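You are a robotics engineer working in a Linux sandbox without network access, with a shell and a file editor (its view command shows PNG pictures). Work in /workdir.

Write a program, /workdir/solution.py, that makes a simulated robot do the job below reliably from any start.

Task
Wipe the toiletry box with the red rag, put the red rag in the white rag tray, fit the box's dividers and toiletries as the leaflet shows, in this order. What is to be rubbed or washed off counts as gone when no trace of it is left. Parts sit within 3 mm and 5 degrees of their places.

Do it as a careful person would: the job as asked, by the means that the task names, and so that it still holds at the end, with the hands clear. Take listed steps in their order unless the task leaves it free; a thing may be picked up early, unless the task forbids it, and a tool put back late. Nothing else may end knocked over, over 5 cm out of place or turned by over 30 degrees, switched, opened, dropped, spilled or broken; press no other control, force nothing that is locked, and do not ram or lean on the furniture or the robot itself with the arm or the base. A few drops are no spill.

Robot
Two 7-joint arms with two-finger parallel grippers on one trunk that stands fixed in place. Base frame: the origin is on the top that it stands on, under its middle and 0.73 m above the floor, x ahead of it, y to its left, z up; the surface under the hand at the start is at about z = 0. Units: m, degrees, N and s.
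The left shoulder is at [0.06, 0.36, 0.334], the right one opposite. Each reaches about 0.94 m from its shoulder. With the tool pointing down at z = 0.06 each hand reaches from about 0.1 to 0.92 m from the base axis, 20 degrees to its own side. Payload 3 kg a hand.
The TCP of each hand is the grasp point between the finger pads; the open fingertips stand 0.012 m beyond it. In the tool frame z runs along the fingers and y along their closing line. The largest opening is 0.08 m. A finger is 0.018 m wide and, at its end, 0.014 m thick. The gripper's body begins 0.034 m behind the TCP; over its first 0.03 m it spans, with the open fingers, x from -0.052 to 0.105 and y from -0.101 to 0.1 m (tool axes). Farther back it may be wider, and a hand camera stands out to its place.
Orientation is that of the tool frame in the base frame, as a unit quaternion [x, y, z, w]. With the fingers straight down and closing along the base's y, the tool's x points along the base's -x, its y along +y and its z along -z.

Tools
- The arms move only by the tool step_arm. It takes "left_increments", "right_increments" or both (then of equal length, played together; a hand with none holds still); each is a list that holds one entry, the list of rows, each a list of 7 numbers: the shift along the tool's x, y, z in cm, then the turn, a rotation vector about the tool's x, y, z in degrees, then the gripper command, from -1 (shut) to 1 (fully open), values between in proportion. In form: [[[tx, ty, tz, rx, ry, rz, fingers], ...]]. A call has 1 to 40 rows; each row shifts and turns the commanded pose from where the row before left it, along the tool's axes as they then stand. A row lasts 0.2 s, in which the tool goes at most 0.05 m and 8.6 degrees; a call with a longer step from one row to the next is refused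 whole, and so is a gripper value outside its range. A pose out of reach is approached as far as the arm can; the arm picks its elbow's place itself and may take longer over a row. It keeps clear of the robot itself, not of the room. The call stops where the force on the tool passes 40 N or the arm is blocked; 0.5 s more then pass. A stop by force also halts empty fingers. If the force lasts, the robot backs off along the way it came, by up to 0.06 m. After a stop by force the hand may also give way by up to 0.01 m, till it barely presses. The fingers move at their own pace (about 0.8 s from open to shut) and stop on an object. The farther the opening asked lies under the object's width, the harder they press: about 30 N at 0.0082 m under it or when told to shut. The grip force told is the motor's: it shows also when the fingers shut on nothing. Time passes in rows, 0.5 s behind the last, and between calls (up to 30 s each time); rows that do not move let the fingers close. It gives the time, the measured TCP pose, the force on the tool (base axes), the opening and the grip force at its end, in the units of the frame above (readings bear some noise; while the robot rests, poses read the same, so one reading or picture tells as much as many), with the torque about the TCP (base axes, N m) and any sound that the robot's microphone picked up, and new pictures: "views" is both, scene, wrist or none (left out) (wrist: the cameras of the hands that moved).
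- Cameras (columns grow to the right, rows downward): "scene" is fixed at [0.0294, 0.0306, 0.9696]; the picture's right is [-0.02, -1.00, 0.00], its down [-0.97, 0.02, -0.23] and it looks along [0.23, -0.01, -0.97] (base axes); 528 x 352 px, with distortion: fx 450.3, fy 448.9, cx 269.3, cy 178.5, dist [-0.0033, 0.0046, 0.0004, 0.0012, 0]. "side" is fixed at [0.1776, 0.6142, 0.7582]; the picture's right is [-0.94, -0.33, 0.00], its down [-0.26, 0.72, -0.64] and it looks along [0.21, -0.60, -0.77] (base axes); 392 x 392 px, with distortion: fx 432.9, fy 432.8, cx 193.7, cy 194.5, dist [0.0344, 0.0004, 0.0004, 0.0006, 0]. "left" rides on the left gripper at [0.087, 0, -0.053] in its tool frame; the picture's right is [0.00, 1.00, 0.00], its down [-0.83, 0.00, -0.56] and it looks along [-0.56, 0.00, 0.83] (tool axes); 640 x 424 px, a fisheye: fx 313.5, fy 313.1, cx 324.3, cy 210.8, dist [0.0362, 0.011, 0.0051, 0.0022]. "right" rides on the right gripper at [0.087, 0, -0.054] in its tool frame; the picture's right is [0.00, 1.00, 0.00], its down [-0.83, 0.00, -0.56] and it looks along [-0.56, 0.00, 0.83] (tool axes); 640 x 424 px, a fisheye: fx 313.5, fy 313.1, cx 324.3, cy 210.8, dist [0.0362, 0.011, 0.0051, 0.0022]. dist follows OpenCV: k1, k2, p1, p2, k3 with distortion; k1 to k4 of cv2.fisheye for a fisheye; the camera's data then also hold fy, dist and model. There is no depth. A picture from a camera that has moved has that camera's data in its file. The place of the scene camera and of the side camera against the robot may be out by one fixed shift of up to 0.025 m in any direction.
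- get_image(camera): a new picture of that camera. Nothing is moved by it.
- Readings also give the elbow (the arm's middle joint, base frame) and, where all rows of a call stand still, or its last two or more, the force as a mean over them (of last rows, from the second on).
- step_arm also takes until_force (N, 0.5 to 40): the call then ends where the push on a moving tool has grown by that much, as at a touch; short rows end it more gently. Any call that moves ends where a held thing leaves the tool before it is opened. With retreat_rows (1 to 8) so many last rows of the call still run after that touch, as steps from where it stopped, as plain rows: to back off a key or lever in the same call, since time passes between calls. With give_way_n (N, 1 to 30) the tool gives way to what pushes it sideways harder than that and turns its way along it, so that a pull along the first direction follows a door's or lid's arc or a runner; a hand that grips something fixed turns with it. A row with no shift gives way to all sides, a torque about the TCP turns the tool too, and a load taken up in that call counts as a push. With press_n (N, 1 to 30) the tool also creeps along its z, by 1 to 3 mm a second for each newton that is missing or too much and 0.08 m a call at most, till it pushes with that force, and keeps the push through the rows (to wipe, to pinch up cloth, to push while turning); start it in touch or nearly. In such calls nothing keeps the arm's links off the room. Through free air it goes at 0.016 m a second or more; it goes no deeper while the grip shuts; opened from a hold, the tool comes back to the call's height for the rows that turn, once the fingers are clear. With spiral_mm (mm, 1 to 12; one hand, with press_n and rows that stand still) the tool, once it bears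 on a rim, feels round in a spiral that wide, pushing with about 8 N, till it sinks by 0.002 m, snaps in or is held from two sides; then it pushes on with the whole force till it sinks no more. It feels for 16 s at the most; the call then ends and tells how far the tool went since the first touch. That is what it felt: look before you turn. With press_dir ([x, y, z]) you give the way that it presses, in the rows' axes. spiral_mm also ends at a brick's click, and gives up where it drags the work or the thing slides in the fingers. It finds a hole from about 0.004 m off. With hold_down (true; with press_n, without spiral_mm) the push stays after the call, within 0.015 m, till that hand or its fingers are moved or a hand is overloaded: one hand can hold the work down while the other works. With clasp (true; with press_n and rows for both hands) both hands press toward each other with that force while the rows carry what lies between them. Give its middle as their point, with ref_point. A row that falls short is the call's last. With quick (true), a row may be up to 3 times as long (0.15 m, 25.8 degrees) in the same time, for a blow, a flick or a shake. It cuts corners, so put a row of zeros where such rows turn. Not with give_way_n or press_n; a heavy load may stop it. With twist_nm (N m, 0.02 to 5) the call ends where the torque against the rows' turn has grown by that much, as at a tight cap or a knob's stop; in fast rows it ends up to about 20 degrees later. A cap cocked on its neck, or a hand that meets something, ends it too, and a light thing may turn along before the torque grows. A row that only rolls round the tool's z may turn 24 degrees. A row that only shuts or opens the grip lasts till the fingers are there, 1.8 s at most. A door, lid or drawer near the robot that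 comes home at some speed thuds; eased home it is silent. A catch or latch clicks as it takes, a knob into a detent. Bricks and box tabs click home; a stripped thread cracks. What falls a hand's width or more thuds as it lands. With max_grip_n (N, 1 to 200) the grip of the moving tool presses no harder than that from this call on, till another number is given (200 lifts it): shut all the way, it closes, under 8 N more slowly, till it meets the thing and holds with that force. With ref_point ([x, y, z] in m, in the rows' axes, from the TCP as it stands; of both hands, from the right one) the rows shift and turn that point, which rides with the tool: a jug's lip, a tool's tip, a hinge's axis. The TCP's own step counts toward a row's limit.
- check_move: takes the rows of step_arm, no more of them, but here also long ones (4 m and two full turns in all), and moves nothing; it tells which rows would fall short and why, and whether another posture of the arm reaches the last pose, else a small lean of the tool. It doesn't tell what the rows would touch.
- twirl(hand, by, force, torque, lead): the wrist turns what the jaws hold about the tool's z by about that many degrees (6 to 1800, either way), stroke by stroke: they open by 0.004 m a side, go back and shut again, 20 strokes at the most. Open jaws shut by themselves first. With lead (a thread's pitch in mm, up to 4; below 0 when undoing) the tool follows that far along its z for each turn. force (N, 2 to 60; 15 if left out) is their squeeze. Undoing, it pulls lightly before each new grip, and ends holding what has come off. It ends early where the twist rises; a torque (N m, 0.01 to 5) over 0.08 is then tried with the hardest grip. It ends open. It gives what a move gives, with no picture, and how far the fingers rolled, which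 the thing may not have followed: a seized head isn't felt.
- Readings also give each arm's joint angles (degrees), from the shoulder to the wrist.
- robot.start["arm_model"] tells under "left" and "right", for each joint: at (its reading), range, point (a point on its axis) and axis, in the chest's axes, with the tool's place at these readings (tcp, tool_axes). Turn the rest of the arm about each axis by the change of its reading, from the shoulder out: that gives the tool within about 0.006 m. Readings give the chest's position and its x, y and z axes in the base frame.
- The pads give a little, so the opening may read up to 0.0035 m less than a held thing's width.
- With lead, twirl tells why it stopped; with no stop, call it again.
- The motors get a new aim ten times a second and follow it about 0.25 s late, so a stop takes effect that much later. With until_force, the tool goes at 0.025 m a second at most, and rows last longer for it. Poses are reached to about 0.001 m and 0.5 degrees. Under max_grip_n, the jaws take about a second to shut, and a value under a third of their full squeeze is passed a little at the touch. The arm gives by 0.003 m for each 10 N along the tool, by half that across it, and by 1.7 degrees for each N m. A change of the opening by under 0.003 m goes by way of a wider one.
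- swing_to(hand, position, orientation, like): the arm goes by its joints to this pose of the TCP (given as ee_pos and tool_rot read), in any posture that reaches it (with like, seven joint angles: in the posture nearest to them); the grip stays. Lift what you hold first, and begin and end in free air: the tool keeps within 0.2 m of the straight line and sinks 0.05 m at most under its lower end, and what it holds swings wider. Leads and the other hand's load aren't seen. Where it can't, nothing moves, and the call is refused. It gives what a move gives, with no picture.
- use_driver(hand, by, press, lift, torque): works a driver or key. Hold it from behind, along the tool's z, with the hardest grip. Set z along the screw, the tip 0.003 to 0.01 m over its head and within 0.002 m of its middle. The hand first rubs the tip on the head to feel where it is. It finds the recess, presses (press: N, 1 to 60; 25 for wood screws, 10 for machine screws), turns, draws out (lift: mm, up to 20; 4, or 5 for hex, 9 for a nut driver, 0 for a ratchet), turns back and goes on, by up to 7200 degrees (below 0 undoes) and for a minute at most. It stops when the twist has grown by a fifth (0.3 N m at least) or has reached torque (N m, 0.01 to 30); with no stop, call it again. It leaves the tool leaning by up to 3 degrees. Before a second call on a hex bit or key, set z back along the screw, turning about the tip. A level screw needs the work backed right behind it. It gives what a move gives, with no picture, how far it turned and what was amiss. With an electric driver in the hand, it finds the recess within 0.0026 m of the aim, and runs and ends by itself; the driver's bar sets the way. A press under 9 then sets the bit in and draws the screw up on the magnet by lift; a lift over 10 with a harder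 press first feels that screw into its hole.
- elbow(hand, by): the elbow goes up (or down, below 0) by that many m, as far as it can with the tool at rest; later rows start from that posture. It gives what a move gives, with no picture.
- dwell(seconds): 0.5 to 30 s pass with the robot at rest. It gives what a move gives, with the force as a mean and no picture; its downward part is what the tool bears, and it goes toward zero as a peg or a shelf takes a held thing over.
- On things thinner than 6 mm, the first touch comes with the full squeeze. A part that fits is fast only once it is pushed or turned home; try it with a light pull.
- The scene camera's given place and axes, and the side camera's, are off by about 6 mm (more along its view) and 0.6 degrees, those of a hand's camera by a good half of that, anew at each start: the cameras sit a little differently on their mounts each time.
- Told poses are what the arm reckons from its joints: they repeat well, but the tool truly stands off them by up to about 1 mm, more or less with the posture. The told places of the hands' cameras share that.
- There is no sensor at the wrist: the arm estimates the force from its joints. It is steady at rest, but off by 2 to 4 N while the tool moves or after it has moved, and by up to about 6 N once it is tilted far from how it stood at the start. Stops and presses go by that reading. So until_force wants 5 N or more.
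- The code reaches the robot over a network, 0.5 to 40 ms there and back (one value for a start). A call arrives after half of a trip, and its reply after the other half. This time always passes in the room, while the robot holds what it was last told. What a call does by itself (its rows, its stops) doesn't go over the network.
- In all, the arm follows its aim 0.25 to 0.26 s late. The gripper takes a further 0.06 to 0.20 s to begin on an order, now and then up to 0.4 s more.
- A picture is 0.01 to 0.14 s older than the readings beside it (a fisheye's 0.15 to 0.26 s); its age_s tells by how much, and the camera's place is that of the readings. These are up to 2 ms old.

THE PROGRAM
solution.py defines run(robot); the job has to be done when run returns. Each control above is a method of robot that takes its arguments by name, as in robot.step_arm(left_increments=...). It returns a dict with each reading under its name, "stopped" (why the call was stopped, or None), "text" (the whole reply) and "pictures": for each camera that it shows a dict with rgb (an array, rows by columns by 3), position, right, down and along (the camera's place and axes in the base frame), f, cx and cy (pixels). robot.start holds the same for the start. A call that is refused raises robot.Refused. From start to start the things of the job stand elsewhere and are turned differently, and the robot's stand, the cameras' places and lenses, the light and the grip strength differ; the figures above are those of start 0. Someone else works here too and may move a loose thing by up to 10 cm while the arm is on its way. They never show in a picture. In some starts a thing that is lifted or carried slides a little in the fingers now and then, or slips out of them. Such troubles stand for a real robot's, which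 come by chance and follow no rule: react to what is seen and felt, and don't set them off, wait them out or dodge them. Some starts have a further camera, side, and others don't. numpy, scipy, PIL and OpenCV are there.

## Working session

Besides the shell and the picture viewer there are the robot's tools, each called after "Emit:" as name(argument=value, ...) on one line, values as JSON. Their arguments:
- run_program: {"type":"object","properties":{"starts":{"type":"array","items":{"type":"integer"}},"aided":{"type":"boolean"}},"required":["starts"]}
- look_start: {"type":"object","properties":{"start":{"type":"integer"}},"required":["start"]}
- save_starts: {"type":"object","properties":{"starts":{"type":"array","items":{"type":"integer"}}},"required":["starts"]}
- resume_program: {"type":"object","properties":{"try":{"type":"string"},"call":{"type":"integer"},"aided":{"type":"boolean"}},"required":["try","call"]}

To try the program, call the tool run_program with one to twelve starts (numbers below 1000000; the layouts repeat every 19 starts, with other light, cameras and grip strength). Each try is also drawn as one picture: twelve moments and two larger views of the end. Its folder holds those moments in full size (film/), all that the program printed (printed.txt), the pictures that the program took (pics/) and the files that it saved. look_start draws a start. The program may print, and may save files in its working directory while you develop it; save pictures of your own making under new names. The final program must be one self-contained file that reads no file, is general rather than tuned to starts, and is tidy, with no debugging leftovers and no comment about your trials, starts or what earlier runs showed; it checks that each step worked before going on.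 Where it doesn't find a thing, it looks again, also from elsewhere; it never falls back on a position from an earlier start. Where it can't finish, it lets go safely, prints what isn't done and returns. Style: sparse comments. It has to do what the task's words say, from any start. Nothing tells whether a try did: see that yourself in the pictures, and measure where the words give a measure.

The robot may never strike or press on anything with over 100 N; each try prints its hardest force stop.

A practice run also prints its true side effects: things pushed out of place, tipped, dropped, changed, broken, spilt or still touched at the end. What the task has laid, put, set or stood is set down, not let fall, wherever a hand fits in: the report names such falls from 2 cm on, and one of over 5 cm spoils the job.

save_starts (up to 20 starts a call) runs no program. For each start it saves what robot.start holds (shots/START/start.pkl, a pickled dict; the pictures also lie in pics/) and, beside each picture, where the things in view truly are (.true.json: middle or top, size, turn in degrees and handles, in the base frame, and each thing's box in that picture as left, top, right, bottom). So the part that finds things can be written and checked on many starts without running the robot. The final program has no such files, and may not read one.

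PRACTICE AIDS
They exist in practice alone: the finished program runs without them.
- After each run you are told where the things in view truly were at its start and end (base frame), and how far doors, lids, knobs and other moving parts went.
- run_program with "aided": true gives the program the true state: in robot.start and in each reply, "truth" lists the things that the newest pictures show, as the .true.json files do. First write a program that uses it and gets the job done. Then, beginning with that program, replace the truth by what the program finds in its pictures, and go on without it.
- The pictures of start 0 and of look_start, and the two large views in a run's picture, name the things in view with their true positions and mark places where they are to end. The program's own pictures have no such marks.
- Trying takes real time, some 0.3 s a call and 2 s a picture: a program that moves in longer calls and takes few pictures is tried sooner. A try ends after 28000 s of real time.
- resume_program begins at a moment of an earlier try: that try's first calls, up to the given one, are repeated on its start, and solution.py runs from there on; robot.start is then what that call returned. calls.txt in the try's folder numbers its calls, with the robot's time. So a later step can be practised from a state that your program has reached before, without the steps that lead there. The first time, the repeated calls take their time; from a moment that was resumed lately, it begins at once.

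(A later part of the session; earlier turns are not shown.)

```bash
cd /workdir; cat src/f_find.py src/g_scene.py
```

```text
class Grid:
    def __init__(self, low, high, pitch):
        self.pitch = pitch
        lines = [np.arange(a, b, pitch) for a, b in zip(low, high)]
        self.points = np.stack([*np.meshgrid(*lines, indexing='ij'), np.zeros([len(v) for v in lines])], -1)

    def view(self, shots, likeness, heights):
        """The mean likeness of one level plane or several, over the pictures that show each spot."""
        total, count = 0, 0.05
        for shot in shots:
            pixels = shot.project(self.points + Z * np.array(heights)[..., None, None, None])
            seen = shot.pick(shot.open, pixels)
            total, count = total + seen * shot.pick(shot.likeness(likeness), pixels), count + seen
        return np.float32(total / count)

    def kernel(self, points, yaw):
        cells = points[:, :2] @ turn(yaw)[:2, :2].T / self.pitch
        half = int(abs(cells).max()) + 2
        kernel = np.zeros((2 * half + 1, 2 * half + 1), np.float32)
        base = np.floor(cells).astype(int)
        for corner in ((0, 0), (0, 1), (1, 0), (1, 1)):
            np.add.at(kernel, tuple((base + corner + half).T), (1 - abs(cells - base - corner)).prod(1))
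        return kernel / len(points)


TABLE = Grid([-0.04, -0.5], [0.66, 0.6], 0.003)


def candidates(thing, shots, allowed, count=8):
    """The best places for the thing's pattern, as (score, position, yaw)."""
    pattern = thing.pattern()
    views = {key: TABLE.view(shots, *key) for key in {layer[:2] for layer in pattern}}
    scores = np.array([sum(weight * cv2.filter2D(views[likeness, height], -1, TABLE.kernel(points, yaw))
                           for likeness, height, points, weight in pattern) for yaw in thing.yaws])
    best, found = np.where(allowed, scores.max(0), -1), []
    while len(found) < count and best.max() > thing.least_score:
        cell = np.unravel_index(best.argmax(), best.shape)
        point = TABLE.points[cell]
        found.append((best[cell], point + Z * thing.foot, thing.yaws[scores[:, cell[0], cell[1]].argmax()]))
        best[np.linalg.norm(TABLE.points - point, axis=-1) < 0.025] = -1
    return found


def tumbles(thing, shots, centre, reach, count=5):
    """The best places for the thing's colours in any attitude, by a random search that narrows."""
    pitch, layers, random = 0.004, thing.colours(), np.random.default_rng(0)
    grid = Grid(centre[:2] - reach, centre[:2] + reach, pitch)
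    heights = np.arange(0, 0.15, pitch)
    volumes = {name: np.moveaxis(grid.view(shots, name, heights), 0, 2) for name in {layer[0] for layer in layers}}
    corner, rim = grid.points[0, 0], thing.surface[np.isin(thing.surface[:, 2], np.array(thing.blocks)[:, :, 2])]
    rim = rim[ConvexHull(rim).vertices] - thing.middle

    def best(middles, rotations, number):
        middles[:, 2] = np.maximum(middles[:, 2], -(rotations[:, 2] @ rim.T).min(1))
        score = -0.6 * (middles[:, 2] + (rotations[:, 2] @ rim.T).min(1))
        for name, points, weight in layers:
            cells = (middles[:, None] - corner + (points - thing.middle) @ rotations.transpose(0, 2, 1)) / pitch
            flat = np.ravel_multi_index(np.moveaxis(np.int32(cells + 0.5), -1, 0), volumes[name].shape, 'clip')
            score += weight * volumes[name].flat[flat].mean(1)
        order = np.argsort(-score)
        # Only the best few of each neighbourhood go on.
        order = order[np.unique(np.int32(middles[order] / [0.012, 0.012, 0.02]), axis=0, return_index=True)[1]]
        order = order[np.argsort(-score[order])[:number]]
        return middles[order], rotations[order], score[order]

    def shaken(rotations, angles):
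        return Rotation.from_rotvec(random.normal(size=(len(rotations), 3)) * angles, degrees=True).as_matrix() @ rotations

    seeds = corner + pitch * np.argwhere(volumes[layers[0][0]] > 0.55)
    if not len(seeds):
        return []
    n = min(300000, 200 * len(seeds))
    rotations = shaken(np.tile(tilt('x', 90), (n, 1, 1)), random.choice([0, 0, 10, 25, 70], (n, 1)))
    rotations = tilt('z', random.uniform(0, 360, (n, 1))) @ rotations
    middles = random.choice(seeds, n) - rotations @ (layers[0][1].mean(0) - thing.middle)
    middles, rotations, scores = best(middles, rotations, 120)
    for scale in (1, 1, 0.7, 0.5, 0.3, 0.2):
        sizes = np.tile(np.linspace(0, scale, 120), len(middles))[:, None]
        middles = middles.repeat(120, 0) + random.normal(size=(len(sizes), 3)) * 0.008 * sizes
        middles, rotations, scores = best(middles, shaken(rotations.repeat(120, 0), 12 * sizes), 120)
    found = []
    for middle, rotation, score in zip(middles, rotations, scores):
        if score > 0.3 and all(np.linalg.norm(middle - other[1]) > 0.025 for other in found):
            found.append((score, middle, rotation))
    return found[:count]


def observe(thing, shot, reach, others, tumbled=False):
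    """Finds the thing's edges within so many pixels of where they should be.

    Gives the model points, the pixels, the edge normals and the number of points that should show.
    """
    eye = thing.local(shot.origin)
    parts = [e for e in (thing.outline(eye) if tumbled else thing.edges(eye, reach < 3.5)) if len(e[0])]
    model, tangent, inward = (np.vstack([e[i] for e in parts]) for i in range(3))
    channels = np.concatenate([[e[3]] * len(e[0]) for e in parts])
    points = thing.world(model)
    pixels = shot.project(points)
    along = unit(shot.project(thing.world(model + 1e-4 * tangent)) - pixels)
    normal = along[:, ::-1] * [1, -1]
    normal *= np.sign(((shot.project(thing.world(model + 1e-4 * inward)) - pixels) * normal).sum(1))[:, None]
    shown = shot.sees(points)
    for other in [*others, *([thing] if isinstance(thing, Box) else [])]:
        shown &= ~other.hides(points, shot.origin)

    steps = np.arange(-reach - 1, reach + 1.01, 0.25)
    patch = (pixels[:, None, None] + normal[:, None, None] * steps[:, None, None]
             + along[:, None, None] * np.array([[-1.5], [0], [1.5]]))
    profile = np.zeros(patch.shape[:2])
    for name in set(channels):
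        profile[channels == name] = shot.pick(shot.channel(name), patch[channels == name], cv2.INTER_CUBIC).mean(-1)
    slope, steps, rows = profile[:, 4:] - profile[:, :-4], steps[2:-2], np.arange(len(model))
    slope = np.where((channels == 'any')[:, None], abs(slope), slope)
    k = (slope * np.exp(-0.5 * (steps / reach) ** 2))[:, 1:-1].argmax(1) + 1
    for _ in range(3):
        here = slope[rows, k]
        k = np.clip(k + (slope[rows, k + 1] > here) - (slope[rows, k - 1] > here), 1, len(steps) - 2)
    before, peak, after = slope[rows, k - 1], slope[rows, k], slope[rows, k + 1]
    offset = steps[k] + 0.25 * np.clip(0.5 * (before - after) / np.minimum(before - 2 * peak + after, -1e-6), -1, 1)
    good = shown & (peak > np.maximum(2.5, 0.05 * profile[rows, k + 2])) & (abs(offset) < reach)
    # Bright things look a little larger than they are.
    return model[good], (pixels + normal * (offset[:, None] + 0.2))[good], normal[good], shown.sum()


def misfit(thing, shot, seen):
    model, pixels, normal, _ = seen
    return ((shot.project(thing.world(model)) - pixels) * normal).sum(1)


def descend(residuals, x, scale):
    """Robust Gauss-Newton steps; x has a prior of zero mean and unit spread."""
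    base = residuals(x)
    jac = np.stack([(residuals(x + 1e-3 * e) - base) / 1e-3 for e in np.eye(len(x))], -1)
    step = np.zeros(len(x))
    for _ in range(6):
        weight = 1 / (1 + ((base + jac @ step) / scale) ** 2) / 0.6 ** 2
        step = -np.linalg.solve(jac.T * weight @ jac + np.eye(len(x)), jac.T * weight @ base + x)
    return x + step


def spread(x=0.0, y=0.0, z=0.0, roll=0.0, pitch=0.0, yaw=0.0):
    return np.array([x, y, z, *np.radians([roll, pitch, yaw])])


def fit(thing, shots, freedom, reaches, others=(), tumbled=False):
    """Moves the thing onto its edges. Gives the share of them that agree, and their number."""
    pivot, level = thing.middle * tumbled, turn(thing.yaw)
    centre, rotation, free = thing.world(pivot), thing.rotation, np.flatnonzero(freedom)

    def residuals(x):
        change = np.zeros(6)
        change[free] = x * freedom[free]
        thing.rotation = Rotation.from_rotvec(level @ change[3:]).as_matrix() @ rotation
        thing.position = centre + level @ change[:3] - thing.rotation @ pivot
        return np.concatenate([misfit(thing, shot, s) for shot, s in zip(shots, seen)])

    x = np.zeros(len(free))
    for reach in reaches:
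        seen = [observe(thing, shot, reach, others, tumbled) for shot in shots]
        x = descend(residuals, x, reach / 4)
        errors = residuals(x)
    agree = int((abs(errors) < 0.8).sum())
    return agree / max(1, sum(s[3] for s in seen)), agree


def calibrate(box, shots, others=()):
    """Finds how the hand cameras sit on their mounts from several views of the box."""
    arms = list({shot.arm.side: shot.arm for shot in shots}.values())
    position, yaw = box.position.copy(), box.yaw
    mount, play = spread(0.003, 0.003, 0.004, 0.4, 0.4, 0.4), spread(0.0005, 0.0005, 0.0005, 0.08, 0.08, 0.08)

    def residuals(x):
        box.put(position + x[:3] * [0.02, 0.02, 0.0006], yaw + 5 * x[3])
        values = x[4:].reshape(-1, 6)
        for arm, value in zip(arms, values):
            arm.mount = value * mount
        for shot, value in zip(shots, values[len(arms):]):
            shot.place(value * play)
        return np.concatenate([misfit(box, shot, s) for shot, s in zip(shots, seen)])

    x = np.zeros(4 + 6 * (len(arms) + len(shots)))
    for shot in shots:
        shot.arm.mount = np.zeros(6)
        shot.place()
    for reach in (10, 7, 5, 4, 2.5, 1.5, 1.5):
        seen = [observe(box, shot, reach, others) for shot in shots]
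        x = descend(residuals, x, reach / 4)
        residuals(x)
    return [(abs(misfit(box, shot, s)) < 0.8).sum() / max(s[3], 1) for shot, s in zip(shots, seen)]


def centre_camera(divider, shot):
    """Corrects the camera's mount by a divider that is known to lie midway between the fingers."""
    before = divider.place
    share = fit(divider, [shot], spread(y=0.003, z=0.0004, yaw=0.5), (14, 8, 4, 2.5, 1.5))[0]
    offset = (divider.position - before[0]) @ shot.tool[:, 1]
    divider.position, divider.rotation = before
    if share > 0.4 and abs(offset) < 0.0025:
        shot.arm.mount[0] -= 0.8 * offset
        shot.place()


DUSTY_FLOOR = Grid([-0.0755, -0.0375], [0.076, 0.038], 0.001).points + Z * Box.FLOOR


def speckle(box, shot):
    """The fine pattern on the box's floor, without the wood's grain, which runs lengthwise."""
    light = np.log(shot.sample(shot.channel('any'), box.world(DUSTY_FLOOR)) + 4)
    return np.clip(ndimage.gaussian_filter(light, 0.7) - ndimage.gaussian_filter(light, (2.5, 0.7)), -0.03, 0.03)


def grain(shot):
    """Stripes, outlines and cross edges, each freed of the lighting."""
    light, slopes = np.log(shot.channel('any') + 6), []
    for blur, order, window in (((1.5, 0.8), (0, 1), (4, 2.5)), ((1.2, 2.5), (1, 0), (12, 3))):
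        slope = ndimage.gaussian_filter(light, blur, order=order)
        slopes.append(slope / (np.sqrt(ndimage.gaussian_filter(slope ** 2, window)) + 0.012))
    return np.dstack([slopes[0], abs(slopes[0]), abs(slopes[1])])


class Seat:
    """How a divider sat in the fingers when it was taken, and how its upper edge looked then."""
    DROPS = np.arange(-0.005, 0.0255, 0.001)
    PIVOTS = np.r_[-39:-12:3, -12:13, 15:40:3]

    def __init__(self, part, shot):
        self.part, self.shot, self.position, self.rotation = part, shot, part.position, part.rotation
        self.tcp, eye = part.local(shot.tcp), part.local(shot.origin)
        side = np.sign(eye[0] - self.tcp[0])
        x = eye[0] - side * np.tan(np.linspace(-0.3, 1.25, 120)) * (eye[2] - part.HEIGHT)
        grid = np.meshgrid(x[abs(x) < part.reach + 0.003], np.linspace(-0.0036, 0.0036, 25), [part.HEIGHT])
        points = np.stack(grid, -1).reshape(-1, 3)
        self.points = points[shot.project(part.world(points))[:, 1] > 3] - self.tcp
        x, y = side * self.points[:, 0], abs(self.points[:, 1] + self.tcp[1])
        self.weights = np.stack([y < 0.0022, x > 0.014, y < 0.0018], -1)
        self.look = self.features(grain(shot), self.points)

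    def features(self, image, points):
        values = self.shot.sample(image, self.position + (points + self.tcp) @ self.rotation.T)
        values = (values - (values * self.weights).sum(-2, keepdims=True) / self.weights.sum(0)) * self.weights
        return unit(values.reshape(*values.shape[:-2], -1))

    def update(self, shot):
        """Puts the divider where it now hangs, and tells whether it is still held well."""
        image, part = grain(shot), self.part

        def match(pivot, bend):
            points = Rotation.from_euler('yz', [pivot, bend], degrees=True).apply(self.points)
            return self.features(image, points - Z * self.DROPS[:, None, None]) @ self.look

        scores = np.max([[match(pivot, bend) for pivot in self.PIVOTS] for bend in (-0.4, -0.2, 0, 0.2, 0.4)], 0)
        i, j = np.unravel_index(scores.argmax(), scores.shape)
        still = abs(self.DROPS) + abs(np.radians(self.PIVOTS))[:, None] * part.reach < 0.0026
        pivot, drop = (self.PIVOTS[i], self.DROPS[j]) if scores.max() > scores[still].max() + 0.02 else (0, 0)
        rotation = shot.tool @ self.shot.tool.T @ self.rotation
        part.rotation = rotation @ Rotation.from_euler('y', pivot, degrees=True).as_matrix()
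        part.position = shot.tcp - rotation[:, 2] * drop - part.rotation @ self.tcp
        return scores.max() > 0.42 and abs(pivot) < 4 and drop < 0.0065

class Clutter:
    """How high unknown things can be, given where the bare table has been seen."""
    PITCH, LEVELS = 0.01, 29

    def __init__(self):
        self.grid = Grid([-0.1, -0.75], [0.72, 0.7], self.PITCH).points
        self.heights = (np.arange(self.LEVELS) + 0.3) * self.PITCH
        self.voxels = self.grid[:, :, None] + self.heights[:, None] * Z
        self.solid = np.ones(self.voxels.shape[:3], bool)
        self.solid[self.grid[:, 0, 0] < 0.45, :, 17:] = False
        self.solid[(self.grid[:, :, 0] < 0.155) & (abs(self.grid[:, :, 1]) < 0.5)] = False
        self.field = None

    def carve(self, shot):
        bare = cv2.erode(np.uint8(shot.likeness('table') * shot.open), np.ones((4, 4), np.uint8))
        self.solid[self.solid] = shot.sample(bare, self.voxels[self.solid]) < 0.5
        self.field = None

    def vacate(self, prisms):
        self.solid[distance(self.grid, prisms) < 0.013] = False
        self.field = None

    def shape(self):
        x = self.grid[:, :, 0]
        ground = ndimage.binary_opening(self.solid[:, :, 0], np.ones((2, 2)))
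        standing = np.cumprod(self.solid, 2).astype(bool) & ground[:, :, None]
        # Toward the wall stand leaflets, which are hollow and lean back.
        front = np.where(ground & (x > 0.45), x, 9).min(0)
        leaning = self.solid & (self.heights < (1.8 * (x - front) + 0.035)[:, :, None])
        return np.where((x > 0.45)[:, :, None], leaning, standing)

    def distance(self, points):
        if self.field is None:
            solid = np.pad(self.shape(), ((0, 0), (0, 0), (0, 6)))
            self.field = (ndimage.distance_transform_edt(~solid) - ndimage.distance_transform_edt(solid)
                          + np.where(solid, 0.5, -0.5)) * self.PITCH
        cells = (points - self.voxels[0, 0, 0]) / self.PITCH
        return ndimage.map_coordinates(self.field, np.moveaxis(cells, -1, 0), order=1, mode='nearest')


class Rag:
    name, foot = 'rag', 0.0
    HANGING = tube(0.07, -0.1, -0.04, 0.03)

    def __init__(self):
        self.position = self.cells = None

    def find(self, shots):
        red = TABLE.view(shots, 'red', 0.015) > 0.35
        red = ndimage.binary_opening(ndimage.binary_fill_holes(ndimage.binary_closing(red, np.ones((6, 6)))),
                                     np.ones((4, 4)))
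        labels, count = ndimage.label(red)
        areas = ndimage.sum(red, labels, range(1, count + 1)) * TABLE.pitch ** 2
        if count == 0 or areas.max() < 0.002:
            return False
        mask = labels == areas.argmax() + 1
        self.cells, self.depth = TABLE.points[mask], ndimage.distance_transform_edt(mask)[mask] * TABLE.pitch
        self.position = self.cells.mean(0)
        return True

    def prisms(self):
        return [prism(cell, 0, 0, 0, 0.03, 0.012) for cell in self.cells[::23]]


class Scene:
    def __init__(self):
        self.box, self.tray, self.rag = Box('toiletry box'), Tray('rag tray'), Rag()
        self.long = Divider('long divider', 0.211)
        self.shorts = [Divider('first short divider', 0.131), Divider('second short divider', 0.131)]
        self.toiletries = [Balm('balm pot'), Lotion('lotion bottle'), Toner('toner bottle')]
        self.parts = [*self.shorts, self.long, *self.toiletries]
        self.clutter, self.dust, self.holder = Clutter(), None, {}
        # Where the fitted parts sit, in the box's frame.
        self.fitted = {}

    def solids(self, *skip):
        return [t for t in (self.box, self.tray, *self.parts) if t.position is not None and t not in skip]

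    def gap(self, points, skip=(), table=True):
        prisms = [*FIXTURES, *self.holder.values(), *(p for thing in self.solids(*skip) for p in thing.prisms())]
        gap = np.minimum(distance(points, prisms), self.clutter.distance(points))
        return np.minimum(gap, points[..., 2] + 0.012) if table else gap

    def clearance(self, poses, opening, skip=()):
        points = carried(poses, np.vstack([HAND_BODY, finger_points(opening)]))
        body, fingers = np.split(points[..., 2], [len(HAND_BODY)], 1)
        return np.minimum.reduce([self.gap(points, skip, False).min(1), body.min(1), 6 * fingers.min(1) + 0.009])

    def in_box(self, point):
        return bool((abs(self.box.local(point)[:2]) < [Box.L, Box.W]).all())

    def in_view(self, thing, shot):
        points = thing.world(thing.surface)
        return shot.sees(points[points[:, 2] > points[:, 2].max() - 0.02]).mean() > 0.9

    def follow_box(self):
        for part, (position, rotation) in self.fitted.items():
            part.position, part.rotation = self.box.world(position), self.box.rotation @ rotation

    def refine(self, thing, shots, error=0.006):
        """Fits the thing from where it is believed to be, and tells how well it fits."""
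        nearest = min(np.linalg.norm(shot.origin - thing.position - Z * thing.blocks[-1][1][2]) for shot in shots)
        reaches = np.maximum(np.array([1, 0.6, 0.35, 0, 0]) * min(error * 315 / nearest, 16), [4, 4, 2.5, 1.5, 1.5])
        freedom = spread(0.01, 0.01, 0.0008, yaw=0 if thing.is_round else 10)
        if not thing.upright:
            freedom[5] = 0.15
        elif thing is self.box:
            freedom = spread(0.01, 0.01, 0.0012, 0.15, 0.15, 10)
        elif isinstance(thing, Divider) and nearest < 0.14:
            freedom[0] = 0
        others = [t for t in self.solids(thing, self.tray) if not (thing in self.fitted and isinstance(t, Divider)
                                                                   and isinstance(thing, Divider))]
        share, count = fit(thing, shots, freedom, reaches, others, not thing.upright)
        return share * min(1, count / (90 if thing is self.box else 22))

    def confirm(self, thing, shots, good=0.45, error=0.006):
        """Whether the thing still stands where it is believed to; if so, its place is made more exact."""
        before = thing.place
        if self.refine(thing, shots, error) > good and np.linalg.norm(thing.position - before[0]) < error + 0.001:
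            return self.found(thing)
        thing.position, thing.rotation = before
        return False

    def locate(self, thing, shots, within=np.inf):
        """Finds a thing that stands on the table, first where it was and then all around."""
        if thing is self.rag:
            return thing.find(shots) and self.found(thing)
        if thing.position is not None and self.confirm(thing, shots, 0.62):
            return True
        before = thing.place
        good = 0.55 if isinstance(thing, (Box, Divider)) else 0.5
        taken = [prism(t.position, t.yaw, t.L, t.W, 1) if t is self.box else p
                 for t in self.solids(thing, self.tray) for p in t.prisms()[:1]
                 if type(t) is type(thing) or (t is self.box and thing not in self.toiletries)]
        allowed = distance(TABLE.points, taken) > 0.012
        if before[0] is not None:
            allowed &= np.linalg.norm(TABLE.points - before[0], axis=-1) < within
        ranked = []
        for score, position, yaw in candidates(thing, shots, allowed):
            for start in thing.yaws if isinstance(thing, Toner) else [yaw]:
                thing.put(position + Z * Box.FLOOR * (thing in self.toiletries and self.in_box(position)), start)
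                quality = self.refine(thing, shots)
                if quality > good:
                    ranked.append((score + quality, thing.position, thing.rotation))
        thing.position, thing.rotation = max(ranked, key=lambda r: r[0])[1:] if ranked else before
        return bool(ranked) and self.found(thing)

    def locate_fallen(self, part, shots, centre):
        """Finds a part in any attitude, from views that lie apart."""
        before, ranked = part.place, []
        others = self.solids(part, self.tray)
        for score, middle, rotation in tumbles(part, shots, centre, 0.2):
            if any(np.linalg.norm(t.world(t.middle) - middle) < 0.015 for t in others if type(t) is type(part)):
                continue
            for change in part.lookalikes:
                part.position, part.rotation = middle - rotation @ change @ part.middle, rotation @ change
                for reaches in ((9, 7, 5, 4), (4, 2.5, 1.5, 1.5)):
                    share, count = fit(part, shots, spread(0.01, 0.01, 0.01, 15, 15, 15), reaches, others, True)
                lowest = part.world(part.surface)[:, 2].min()
                if share > 0.45 and count > 40 and lowest > -0.006:
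                    ranked.append((score + 2 * share, part.position - Z * lowest * (lowest < 0.003), part.rotation))
        part.position, part.rotation = max(ranked, key=lambda r: r[0])[1:] if ranked else before
        if part.upright:
            part.put(part.world(part.middle) - part.middle, part.yaw)
        return bool(ranked) and self.found(part)

    def found(self, thing):
        footprint = [prism(thing.position, thing.yaw, Box.L, Box.W, 1)] if thing is self.box else thing.prisms()
        if thing.foot:
            self.holder[thing] = prism(thing.position, thing.yaw, 0.05, 0.022, 0.02)
        self.clutter.vacate([*footprint, *self.holder.values()])
        if thing is self.box:
            self.follow_box()
        return True
```

```bash
cd /workdir; cat src/h_hands.py src/i_watch.py src/j_wipe.py
```

```text
class Trouble(Exception):
    """A step went wrong in a way that another try may mend."""


def camera_at(point, yaw, pitch):
    pose = pose_at(point, yaw, pitch)
    return shifted(pose, -axes(pose) @ CAMERA)


def at_height(pose, z):
    return shifted(pose, Z * (z - pose[..., 2:3]))


class Hands:
    """Moves the arms clear of the scene, and looks at it."""
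    PARK = {'left': pose_at([0.38, 0.5, 0.36], 10, 15), 'right': pose_at([0.34, -0.58, 0.36], -25, 15)}

    def __init__(self, robot):
        self.robot, self.scene = robot, Scene()
        self.left, self.right = self.arms = Arm(robot, 'left'), Arm(robot, 'right')
        self.active = self.dropped = None

    def other(self, arm):
        return self.left if arm is self.right else self.right

    def holder(self):
        return next((arm for arm in self.arms if arm.load), None)

    def handiest(self, point):
        return min(self.arms, key=lambda arm: abs(np.linalg.norm(point[:2] - arm.shoulder[:2]) - 0.48)
                   + bool(arm.load))

    def snap(self, arm):
        shot = Shot(self.robot.get_image(camera=arm.side)['pictures'][arm.side], arm)
        self.scene.clutter.carve(shot)
        return shot

    def rating(self, arm, poses, opening, skip=(), rise=0.09, least=0.003):
        """Above zero for poses that the arm can take and leave upward; more is better."""
        margin = np.minimum(arm.joints(poses)[1], arm.joints(shifted(poses, Z * rise))[1])
        margin[arm.was_refused(poses)] = -1
        gap = np.full(len(poses), -1.0)
        if (margin > 0).any():
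            gap[margin > 0] = self.scene.clearance(poses[margin > 0], opening, skip)
        return np.where(gap > least, 4 * np.sqrt(1000 * gap.clip(0, 0.015)) + 2 * np.sqrt(margin.clip(0, 16)), -1000)

    def room(self, arm, poses):
        gap = self.scene.clearance(poses, max(arm.opening, arm.width), [arm.load])
        if arm.load is self.scene.rag:
            gap = np.minimum(gap, self.scene.gap(poses[:, None, :3] + Rag.HANGING).min(1))
        elif arm.load:
            points = (arm.load.world(arm.load.surface) - arm.position) @ arm.rotation
            gap = np.minimum(gap, self.scene.gap(carried(poses, points) - Z * arm.load.SAG, [arm.load]).min(1))
        return gap

    def route(self, arm, goal, beyond):
        start = arm.pose
        need = min(0.016, *self.room(arm, shifted(np.array([start, goal]), Z * 0.4)) - 0.001)
        slack = min(0, *arm.joints([start, goal])[1]) - 1
        hub = np.array([0.36, 0.02 * arm.sign])
        for detour in (False, True):
            refusals = 0
            for height in np.arange(min(start[2], goal[2]), 0.44, 0.02):
                a, b = at_height(start, max(height, start[2])), at_height(goal, max(height, goal[2]))
                across = [a, np.r_[hub, a[2:]], np.r_[hub, b[2:]], b] if detour else [a, b]
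                if self.room(arm, np.vstack([a, between(across, 0.02, 10)])).min() < need:
                    continue
                if arm.joints(between([start, *across, goal], 0.03, 15))[1].min() < slack:
                    continue
                if arm.can_follow([*across, goal, shifted(goal, Z * beyond)]):
                    return [*across, goal]
                refusals += 1
                if refusals == 3:
                    break

    def reaches(self, arm, goal, above=0.0):
        """Goes up, across and down to so far above the goal, if there is a way to the goal itself."""
        if self.active not in (arm, None):
            self.park(self.active)
        self.active = arm
        goal = arm.unwound(goal)
        way = self.route(arm, shifted(goal, Z * above), -above)
        if way:
            self.run(arm, *way, step=0.025 if arm.load else 0.04, rest=1)
            if np.linalg.norm(arm.position - way[-1][:3]) < 0.01:
                return True
        arm.refused.append(goal)
        return False

    def go(self, arm, goal):
        if not self.reaches(arm, goal):
            raise Trouble('no clear way for the arm')

    def run(self, arm, *way, **options):
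        """Moves with the load in mind, and tells whether a touch ended the move."""
        load = arm.load if isinstance(arm.load, Thing) else None
        if load:
            position, rotation = (load.position - arm.position) @ arm.rotation, arm.rotation.T @ load.rotation
        stopped = arm.move(*way, **options)
        if load:
            load.position, load.rotation = arm.position + arm.rotation @ position, arm.rotation @ rotation
        self.check_load(arm)
        if stopped and 'until_force' not in options and 'press_n' not in options:
            raise Trouble(stopped)
        return bool(stopped)

    def check_load(self, arm):
        if arm.load and arm.width < (0.001 if arm.load is self.scene.rag else 0.0025):
            self.dropped, arm.load = arm.load, None
            self.dropped.position = arm.position * [1, 1, 0]
            raise Trouble(f'the {self.dropped.name} slipped out')

    def lower(self, arm, pose, force=10):
        """Goes down to the pose until something resists, and tells how far above it that was."""
        for _ in range(3):
            height = arm.position[2]
            if not self.run(arm, pose, until_force=force) or arm.position[2] > height - 0.003:
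                break
            if arm.position[2] < pose[2] + 0.004:
                break
        return arm.position[2] - pose[2]

    def back_off(self):
        """Takes the working hand straight up, with its load if it has one."""
        arm = self.active
        if arm and arm.position[2] < 0.19:
            if not arm.load and arm.opening < arm.width - 0.001:
                arm.set_fingers(arm.width + 0.014)
            with suppress(Trouble):
                self.run(arm, at_height(arm.pose, 0.2), step=0.015)

    def park(self, arm):
        self.go(arm, self.PARK[arm.side])
        if abs(arm.read('joint angles')[2]) > 25 and not arm.load:
            arm.lift_elbow()
        self.active = None

    def look_at(self, arm, point, height, yaw=None):
        """A picture from above the point, with the hand turned to about that yaw, if the arm gets there."""
        yaw = arm.angles[0] if yaw is None else yaw
        poses, costs = [], []
        for pitch in (34, 22, 10):
            for turned in range(-180, 180, 15):
                for rise in (0, 0.05):
                    back = turn(yaw + turned) @ X * (height - point[2]) * np.tan(np.radians(34 - pitch)) * 0.6
                    poses.append(camera_at([*(point - back)[:2], height + rise], yaw + turned, pitch))
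                    costs.append(0.12 * abs(turned) + 0.3 * (34 - pitch) + 60 * rise)
        poses = arm.unwound(poses)
        ratings = self.rating(arm, poses, 0.08, [arm.load], rise=0)
        ratings[self.room(arm, poses) < 0.02] = -1000
        for _ in range(6):
            ratings[arm.was_refused(poses)] = -1000
            k = np.argmax(ratings - costs)
            if ratings[k] > 0 and self.reaches(arm, poses[k]):
                return self.snap(arm)

    def view(self, arm, point, yaw=None):
        shot = self.look_at(arm, point, 0.3, yaw)
        if not shot and not self.other(arm).load:
            shot = self.look_at(self.other(arm), point, 0.3)
        return shot or self.look_at(arm, 0.75 * point + [0.08, 0, 0], 0.38) or self.snap(arm)



class Watch(Hands):
    """Keeps the scene up to date."""

    def get_ready(self):
        for arm in self.arms:
            arm.move(at_height(arm.pose, 0.38))
        self.park(self.left)
        for attempt in range(4):
            shots = self.survey(attempt)
            for _, position, yaw in candidates(self.scene.box, shots, True, count=1):
                self.scene.box.put(position, yaw)
                if self.calibrate(shots):
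                    return self.take_stock(shots)
        raise Failure('the toiletry box is not to be found')

    def survey(self, attempt=0):
        shots = []
        for arm, point in ((self.right, [0.36, -0.22, 0.45]), (self.right, [0.3, 0.02, 0.42]),
                           (self.left, [0.36, 0.36, 0.45])):
            away = [[0, 0, 0], [0.06, -0.08, -0.02], [0.03, 0.09, -0.02], [0.1, 0, 0]][attempt % 4]
            self.go(arm, camera_at(np.add(point, away), 0, CAMERA_PITCH))
            shots.append(self.snap(arm))
        return shots

    def calibrate(self, shots):
        box, views = self.scene.box, []
        for arm in self.arms:
            for side in (-1, 1):
                yaw = arm.azimuth(box.position) + 65 * side * arm.sign
                views.append(self.look_at(arm, box.position, 0.27, yaw) or self.view(arm, box.position))
        agreement = calibrate(box, shots + views)
        shots += views
        self.scene.dust = np.mean([speckle(box, view) * view.sees(box.world(DUSTY_FLOOR)) for view in views], 0)
        return min(agreement[-4:]) > 0.55

    def take_stock(self, shots):
        scene = self.scene
        for thing in (scene.box, scene.tray, scene.rag, scene.long, *scene.shorts, *scene.toiletries):
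            if not scene.locate(thing, shots):
                self.search(thing)

    def search(self, thing):
        scene = self.scene
        may_fall = thing in scene.parts and thing.position is not None
        if may_fall and self.examine(thing, thing.position):
            return
        for attempt in range(4):
            shots = self.survey(attempt)
            if scene.locate(thing, shots):
                return
            for _, middle, _ in tumbles(thing, shots, np.array([0.33, 0]), 0.45, 2) if may_fall else []:
                if self.examine(thing, middle):
                    return
        raise Failure(f'the {thing.name} is not to be found')

    def examine(self, part, point):
        """Looks for a part near the point from three sides, be it standing or not. Minds what it may have hit."""
        scene, point = self.scene, point * [1, 1, 0]
        arm = self.handiest(point)
        yaw = arm.azimuth(point)
        shots = [self.view(arm, point + offset, yaw) for offset in ring(0.07, 3) @ turn(yaw + 180).T]
        scene.locate(scene.box, shots, 0.15)
        for other in scene.solids(part, scene.box, scene.tray, *scene.fitted):
            if np.linalg.norm(other.position - point) < 0.2 and not scene.locate(other, shots, 0.06):
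                scene.locate_fallen(other, shots, other.position)
        scene.fitted.pop(part, None)
        return scene.locate_fallen(part, shots, point) or scene.locate(part, shots, 0.2)

    def find_dropped(self):
        if self.dropped in self.scene.parts:
            self.dropped.put(self.dropped.position, self.dropped.yaw)
            self.search(self.dropped)
        self.dropped = None

    def find(self, arm, thing, yaw=None):
        """Looks where the thing was last seen, and farther if need be. Minds its neighbours too.

        Gives the picture, if the thing was found in it.
        """
        scene = self.scene
        shots = [self.view(arm, thing.world(thing.middle) * [1, 1, 0] if thing in scene.parts else thing.position, yaw)]
        if not scene.locate(thing, shots, 0.15):
            return self.search(thing)
        for other in scene.solids(thing, scene.tray, *scene.fitted):
            if np.linalg.norm(other.position - thing.position) < 0.25 and scene.in_view(other, shots[0]):
                scene.locate(other, shots, 0.15)
        return shots[0]

    def look_around(self, thing):
        """Views from several sides show how far unknown things near it really reach."""
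        arm = self.handiest(thing.position)
        outward = Y * np.sign(thing.position[1])
        for offset in (0.05 * outward + 0.13 * X, 0.04 * outward, 0.05 * outward - 0.08 * X):
            self.look_at(arm, thing.position + offset, 0.33)


class Wiping:
    OPENING, PRESS, LEVEL = 0.064, 5.5, 0.023

    def __init__(self, watch, mover):
        self.watch, self.mover, self.scene = watch, mover, watch.scene

    def best(self, arm, poses, costs, opening, skip=(), rise=0.16):
        poses = arm.unwound(poses)
        ratings = self.watch.rating(arm, poses, opening, [self.scene.rag, *skip], rise) - costs
        return poses[ratings.argmax()], ratings.max()

    def pinch_pose(self, arm):
        rag = self.scene.rag
        merits = rag.depth - 0.6 * np.linalg.norm(rag.cells - rag.position, axis=1)
        for _ in range(8):
            point = rag.cells[merits.argmax()]
            poses = np.array([pose_at(point + Z * 0.023, yaw, pitch)
                              for yaw in range(0, 360, 15) for pitch in (0, 12, 22, 32)])
            pose, rating = self.best(arm, poses, 0.15 * abs(poses[:, 4] - 12), self.OPENING)
            if rating > -500:
                break
            merits[np.linalg.norm(rag.cells - point, axis=1) < 0.013] = -1
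        return pose, rating - 200 * np.linalg.norm(point - rag.position)

    def laying_pose(self, arm):
        tray = self.scene.tray
        poses = np.array([pose_at(tray.position + Z * 0.032, tray.yaw + yaw, pitch, roll) for yaw in range(0, 360, 15)
                          for pitch in (0, 15, 30) for roll in (0, -20, 20)])
        costs = 0.1 * poses[:, 4] + 0.15 * abs(poses[:, 5]) + 0.1 * abs(wrap(poses[:, 3] - tray.yaw, 180))
        return self.best(arm, poses, costs, 0.04)

    def strokes(self, arm, skip=()):
        """The rating and the poses of a round: twice to both ends of each lane, as far as there is room."""
        box, best = self.scene.box, (-1000, None)
        # How far out, and how much the outer end of the palm is raised.
        ends = (0.062, 0), (0.056, 0), (0.06, 10), (0.06, 20), (0.05, 0), (0.05, 20), (0.043, 0), (0.043, 20)
        for side, pitch, lanes in ((1, 10, (0, -0.02, 0.02)), (-1, 0, (0, -0.02, 0.012))):
            def pose(x, y, roll=0):
                lift = 0.014 * abs(np.sin(np.radians(roll)))
                return pose_at(box.world([x, y, self.LEVEL + lift]), box.yaw - 90 * side, pitch, roll * side)

            rating = self.watch.rating(arm, arm.unwound([pose(0, 0)]), 0.004, [box, *skip], 0.14)[0]
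            way = []
            for y in lanes:
                way.append(pose(0, y))
                for sign in (1, -1):
                    poses = arm.unwound([pose(sign * x, y, sign * roll) for x, roll in ends])
                    free = self.watch.rating(arm, poses, 0.004, [box, *skip], 0, 0.0025) > 0
                    rating -= free.argmax() if free.any() else 1000
                    x, roll = sign * np.array(ends[free.argmax()])
                    way += [pose(x, y, roll), pose(0.55 * x, y, 0.55 * roll), pose(x, y, roll), pose(0, y)]
            if rating > best[0]:
                best = rating, arm.unwound(way + way[:1])
        return best

    def choose_arm(self):
        def rating(arm, skip=()):
            return min(self.pinch_pose(arm)[1], self.laying_pose(arm)[1]) + self.strokes(arm, skip)[0]

        self.mover.clear_way(lambda skip: max(rating(arm, skip) for arm in self.watch.arms) > -500, self.scene.box)
        return max(self.watch.arms, key=lambda arm: rating(arm) + 2 * arm.sign)

    def take_rag(self, arm):
        watch, rag = self.watch, self.scene.rag
        watch.find(arm, rag, self.pinch_pose(arm)[0][3])
        pose, rating = self.pinch_pose(arm)
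        if rating < -500:
            raise Trouble('the rag is out of reach')
        arm.opening = self.OPENING
        watch.go(arm, at_height(pose, 0.045))
        watch.run(arm, at_height(arm.pose, 0.004), until_force=6)
        arm.opening = 0.0
        arm.rest(7, press_n=4, press_dir=arm.downward)
        watch.run(arm, at_height(arm.pose, 0.17), step=0.02, rest=1)
        if arm.width < 0.0012:
            raise Trouble('the fingers did not get the rag')
        arm.load = rag

    def rub(self, arm):
        watch = self.watch
        rating, way = self.strokes(arm)
        if rating < -500:
            raise Trouble('no room for wiping')
        watch.go(arm, at_height(way[0], 0.16))
        if watch.lower(arm, at_height(arm.pose, 0.04)) > 0.004:
            raise Trouble('the hand met something above the floor of the box')
        watch.run(arm, at_height(arm.pose, 0.014), until_force=6)
        for part in np.array_split(way, 4):
            watch.run(arm, *shifted(part, Z * (arm.position[2] - self.LEVEL)), step=0.02, press_n=self.PRESS,
                      press_dir=arm.downward)
        watch.run(arm, at_height(arm.pose, 0.17), step=0.025)

    def dust_left(self, arm):
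        """The most dust in any part of the floor, as a share of what was there at first."""
        box = self.scene.box
        for turned in (90, -90, 0):
            shot = self.watch.find(arm, box, box.yaw + turned)
            if shot and shot.sees(box.world(DUSTY_FLOOR)).all():
                before, now = (v.reshape(4, 38, 2, 38) for v in (self.scene.dust, speckle(box, shot)))
                return ((before * now).sum((1, 3)) / (before * before).sum((1, 3))).max()
        raise Trouble('the floor of the box cannot be seen')

    def wipe(self):
        watch = self.watch
        arm = watch.holder() or self.choose_arm()
        if not arm.load:
            self.take_rag(arm)
            watch.find(watch.other(arm), self.scene.box)
        # A round after the last one that shows dust takes off what is too faint to see.
        was_clean = False
        for _ in range(7):
            if was_clean and self.strokes(arm)[0] < -500:
                return
            self.rub(arm)
            clean = self.dust_left(watch.other(arm)) < 0.2
            if clean and was_clean:
                return
            was_clean = clean
        raise Failure('dust is left in the box')

    def is_stowed(self, arm):
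        scene = self.scene
        shot = self.watch.find(arm, scene.tray, scene.tray.yaw + 90)
        if not (shot and scene.locate(scene.rag, [shot])):
            self.watch.search(scene.rag)
        return (abs(scene.tray.local(scene.rag.cells)[:, :2]) < [Tray.L, Tray.W]).all(1).mean() > 0.98

    def stow(self):
        watch, scene = self.watch, self.scene
        arm = watch.holder()
        if not arm:
            arm = max(watch.arms, key=lambda a: min(self.pinch_pose(a)[1], self.laying_pose(a)[1]))
            self.take_rag(arm)
        watch.find(watch.other(arm), scene.tray)
        pose, rating = self.laying_pose(arm)
        if rating < -500:
            raise Trouble('the rag tray is out of reach')
        watch.go(arm, at_height(pose, 0.14))
        watch.lower(arm, at_height(pose, 0.03))
        arm.load = None
        arm.set_fingers(0.04)
        watch.run(arm, at_height(arm.pose, 0.15), step=0.02)
        if not self.is_stowed(arm):
            raise Trouble('the rag is not wholly in its tray')
```

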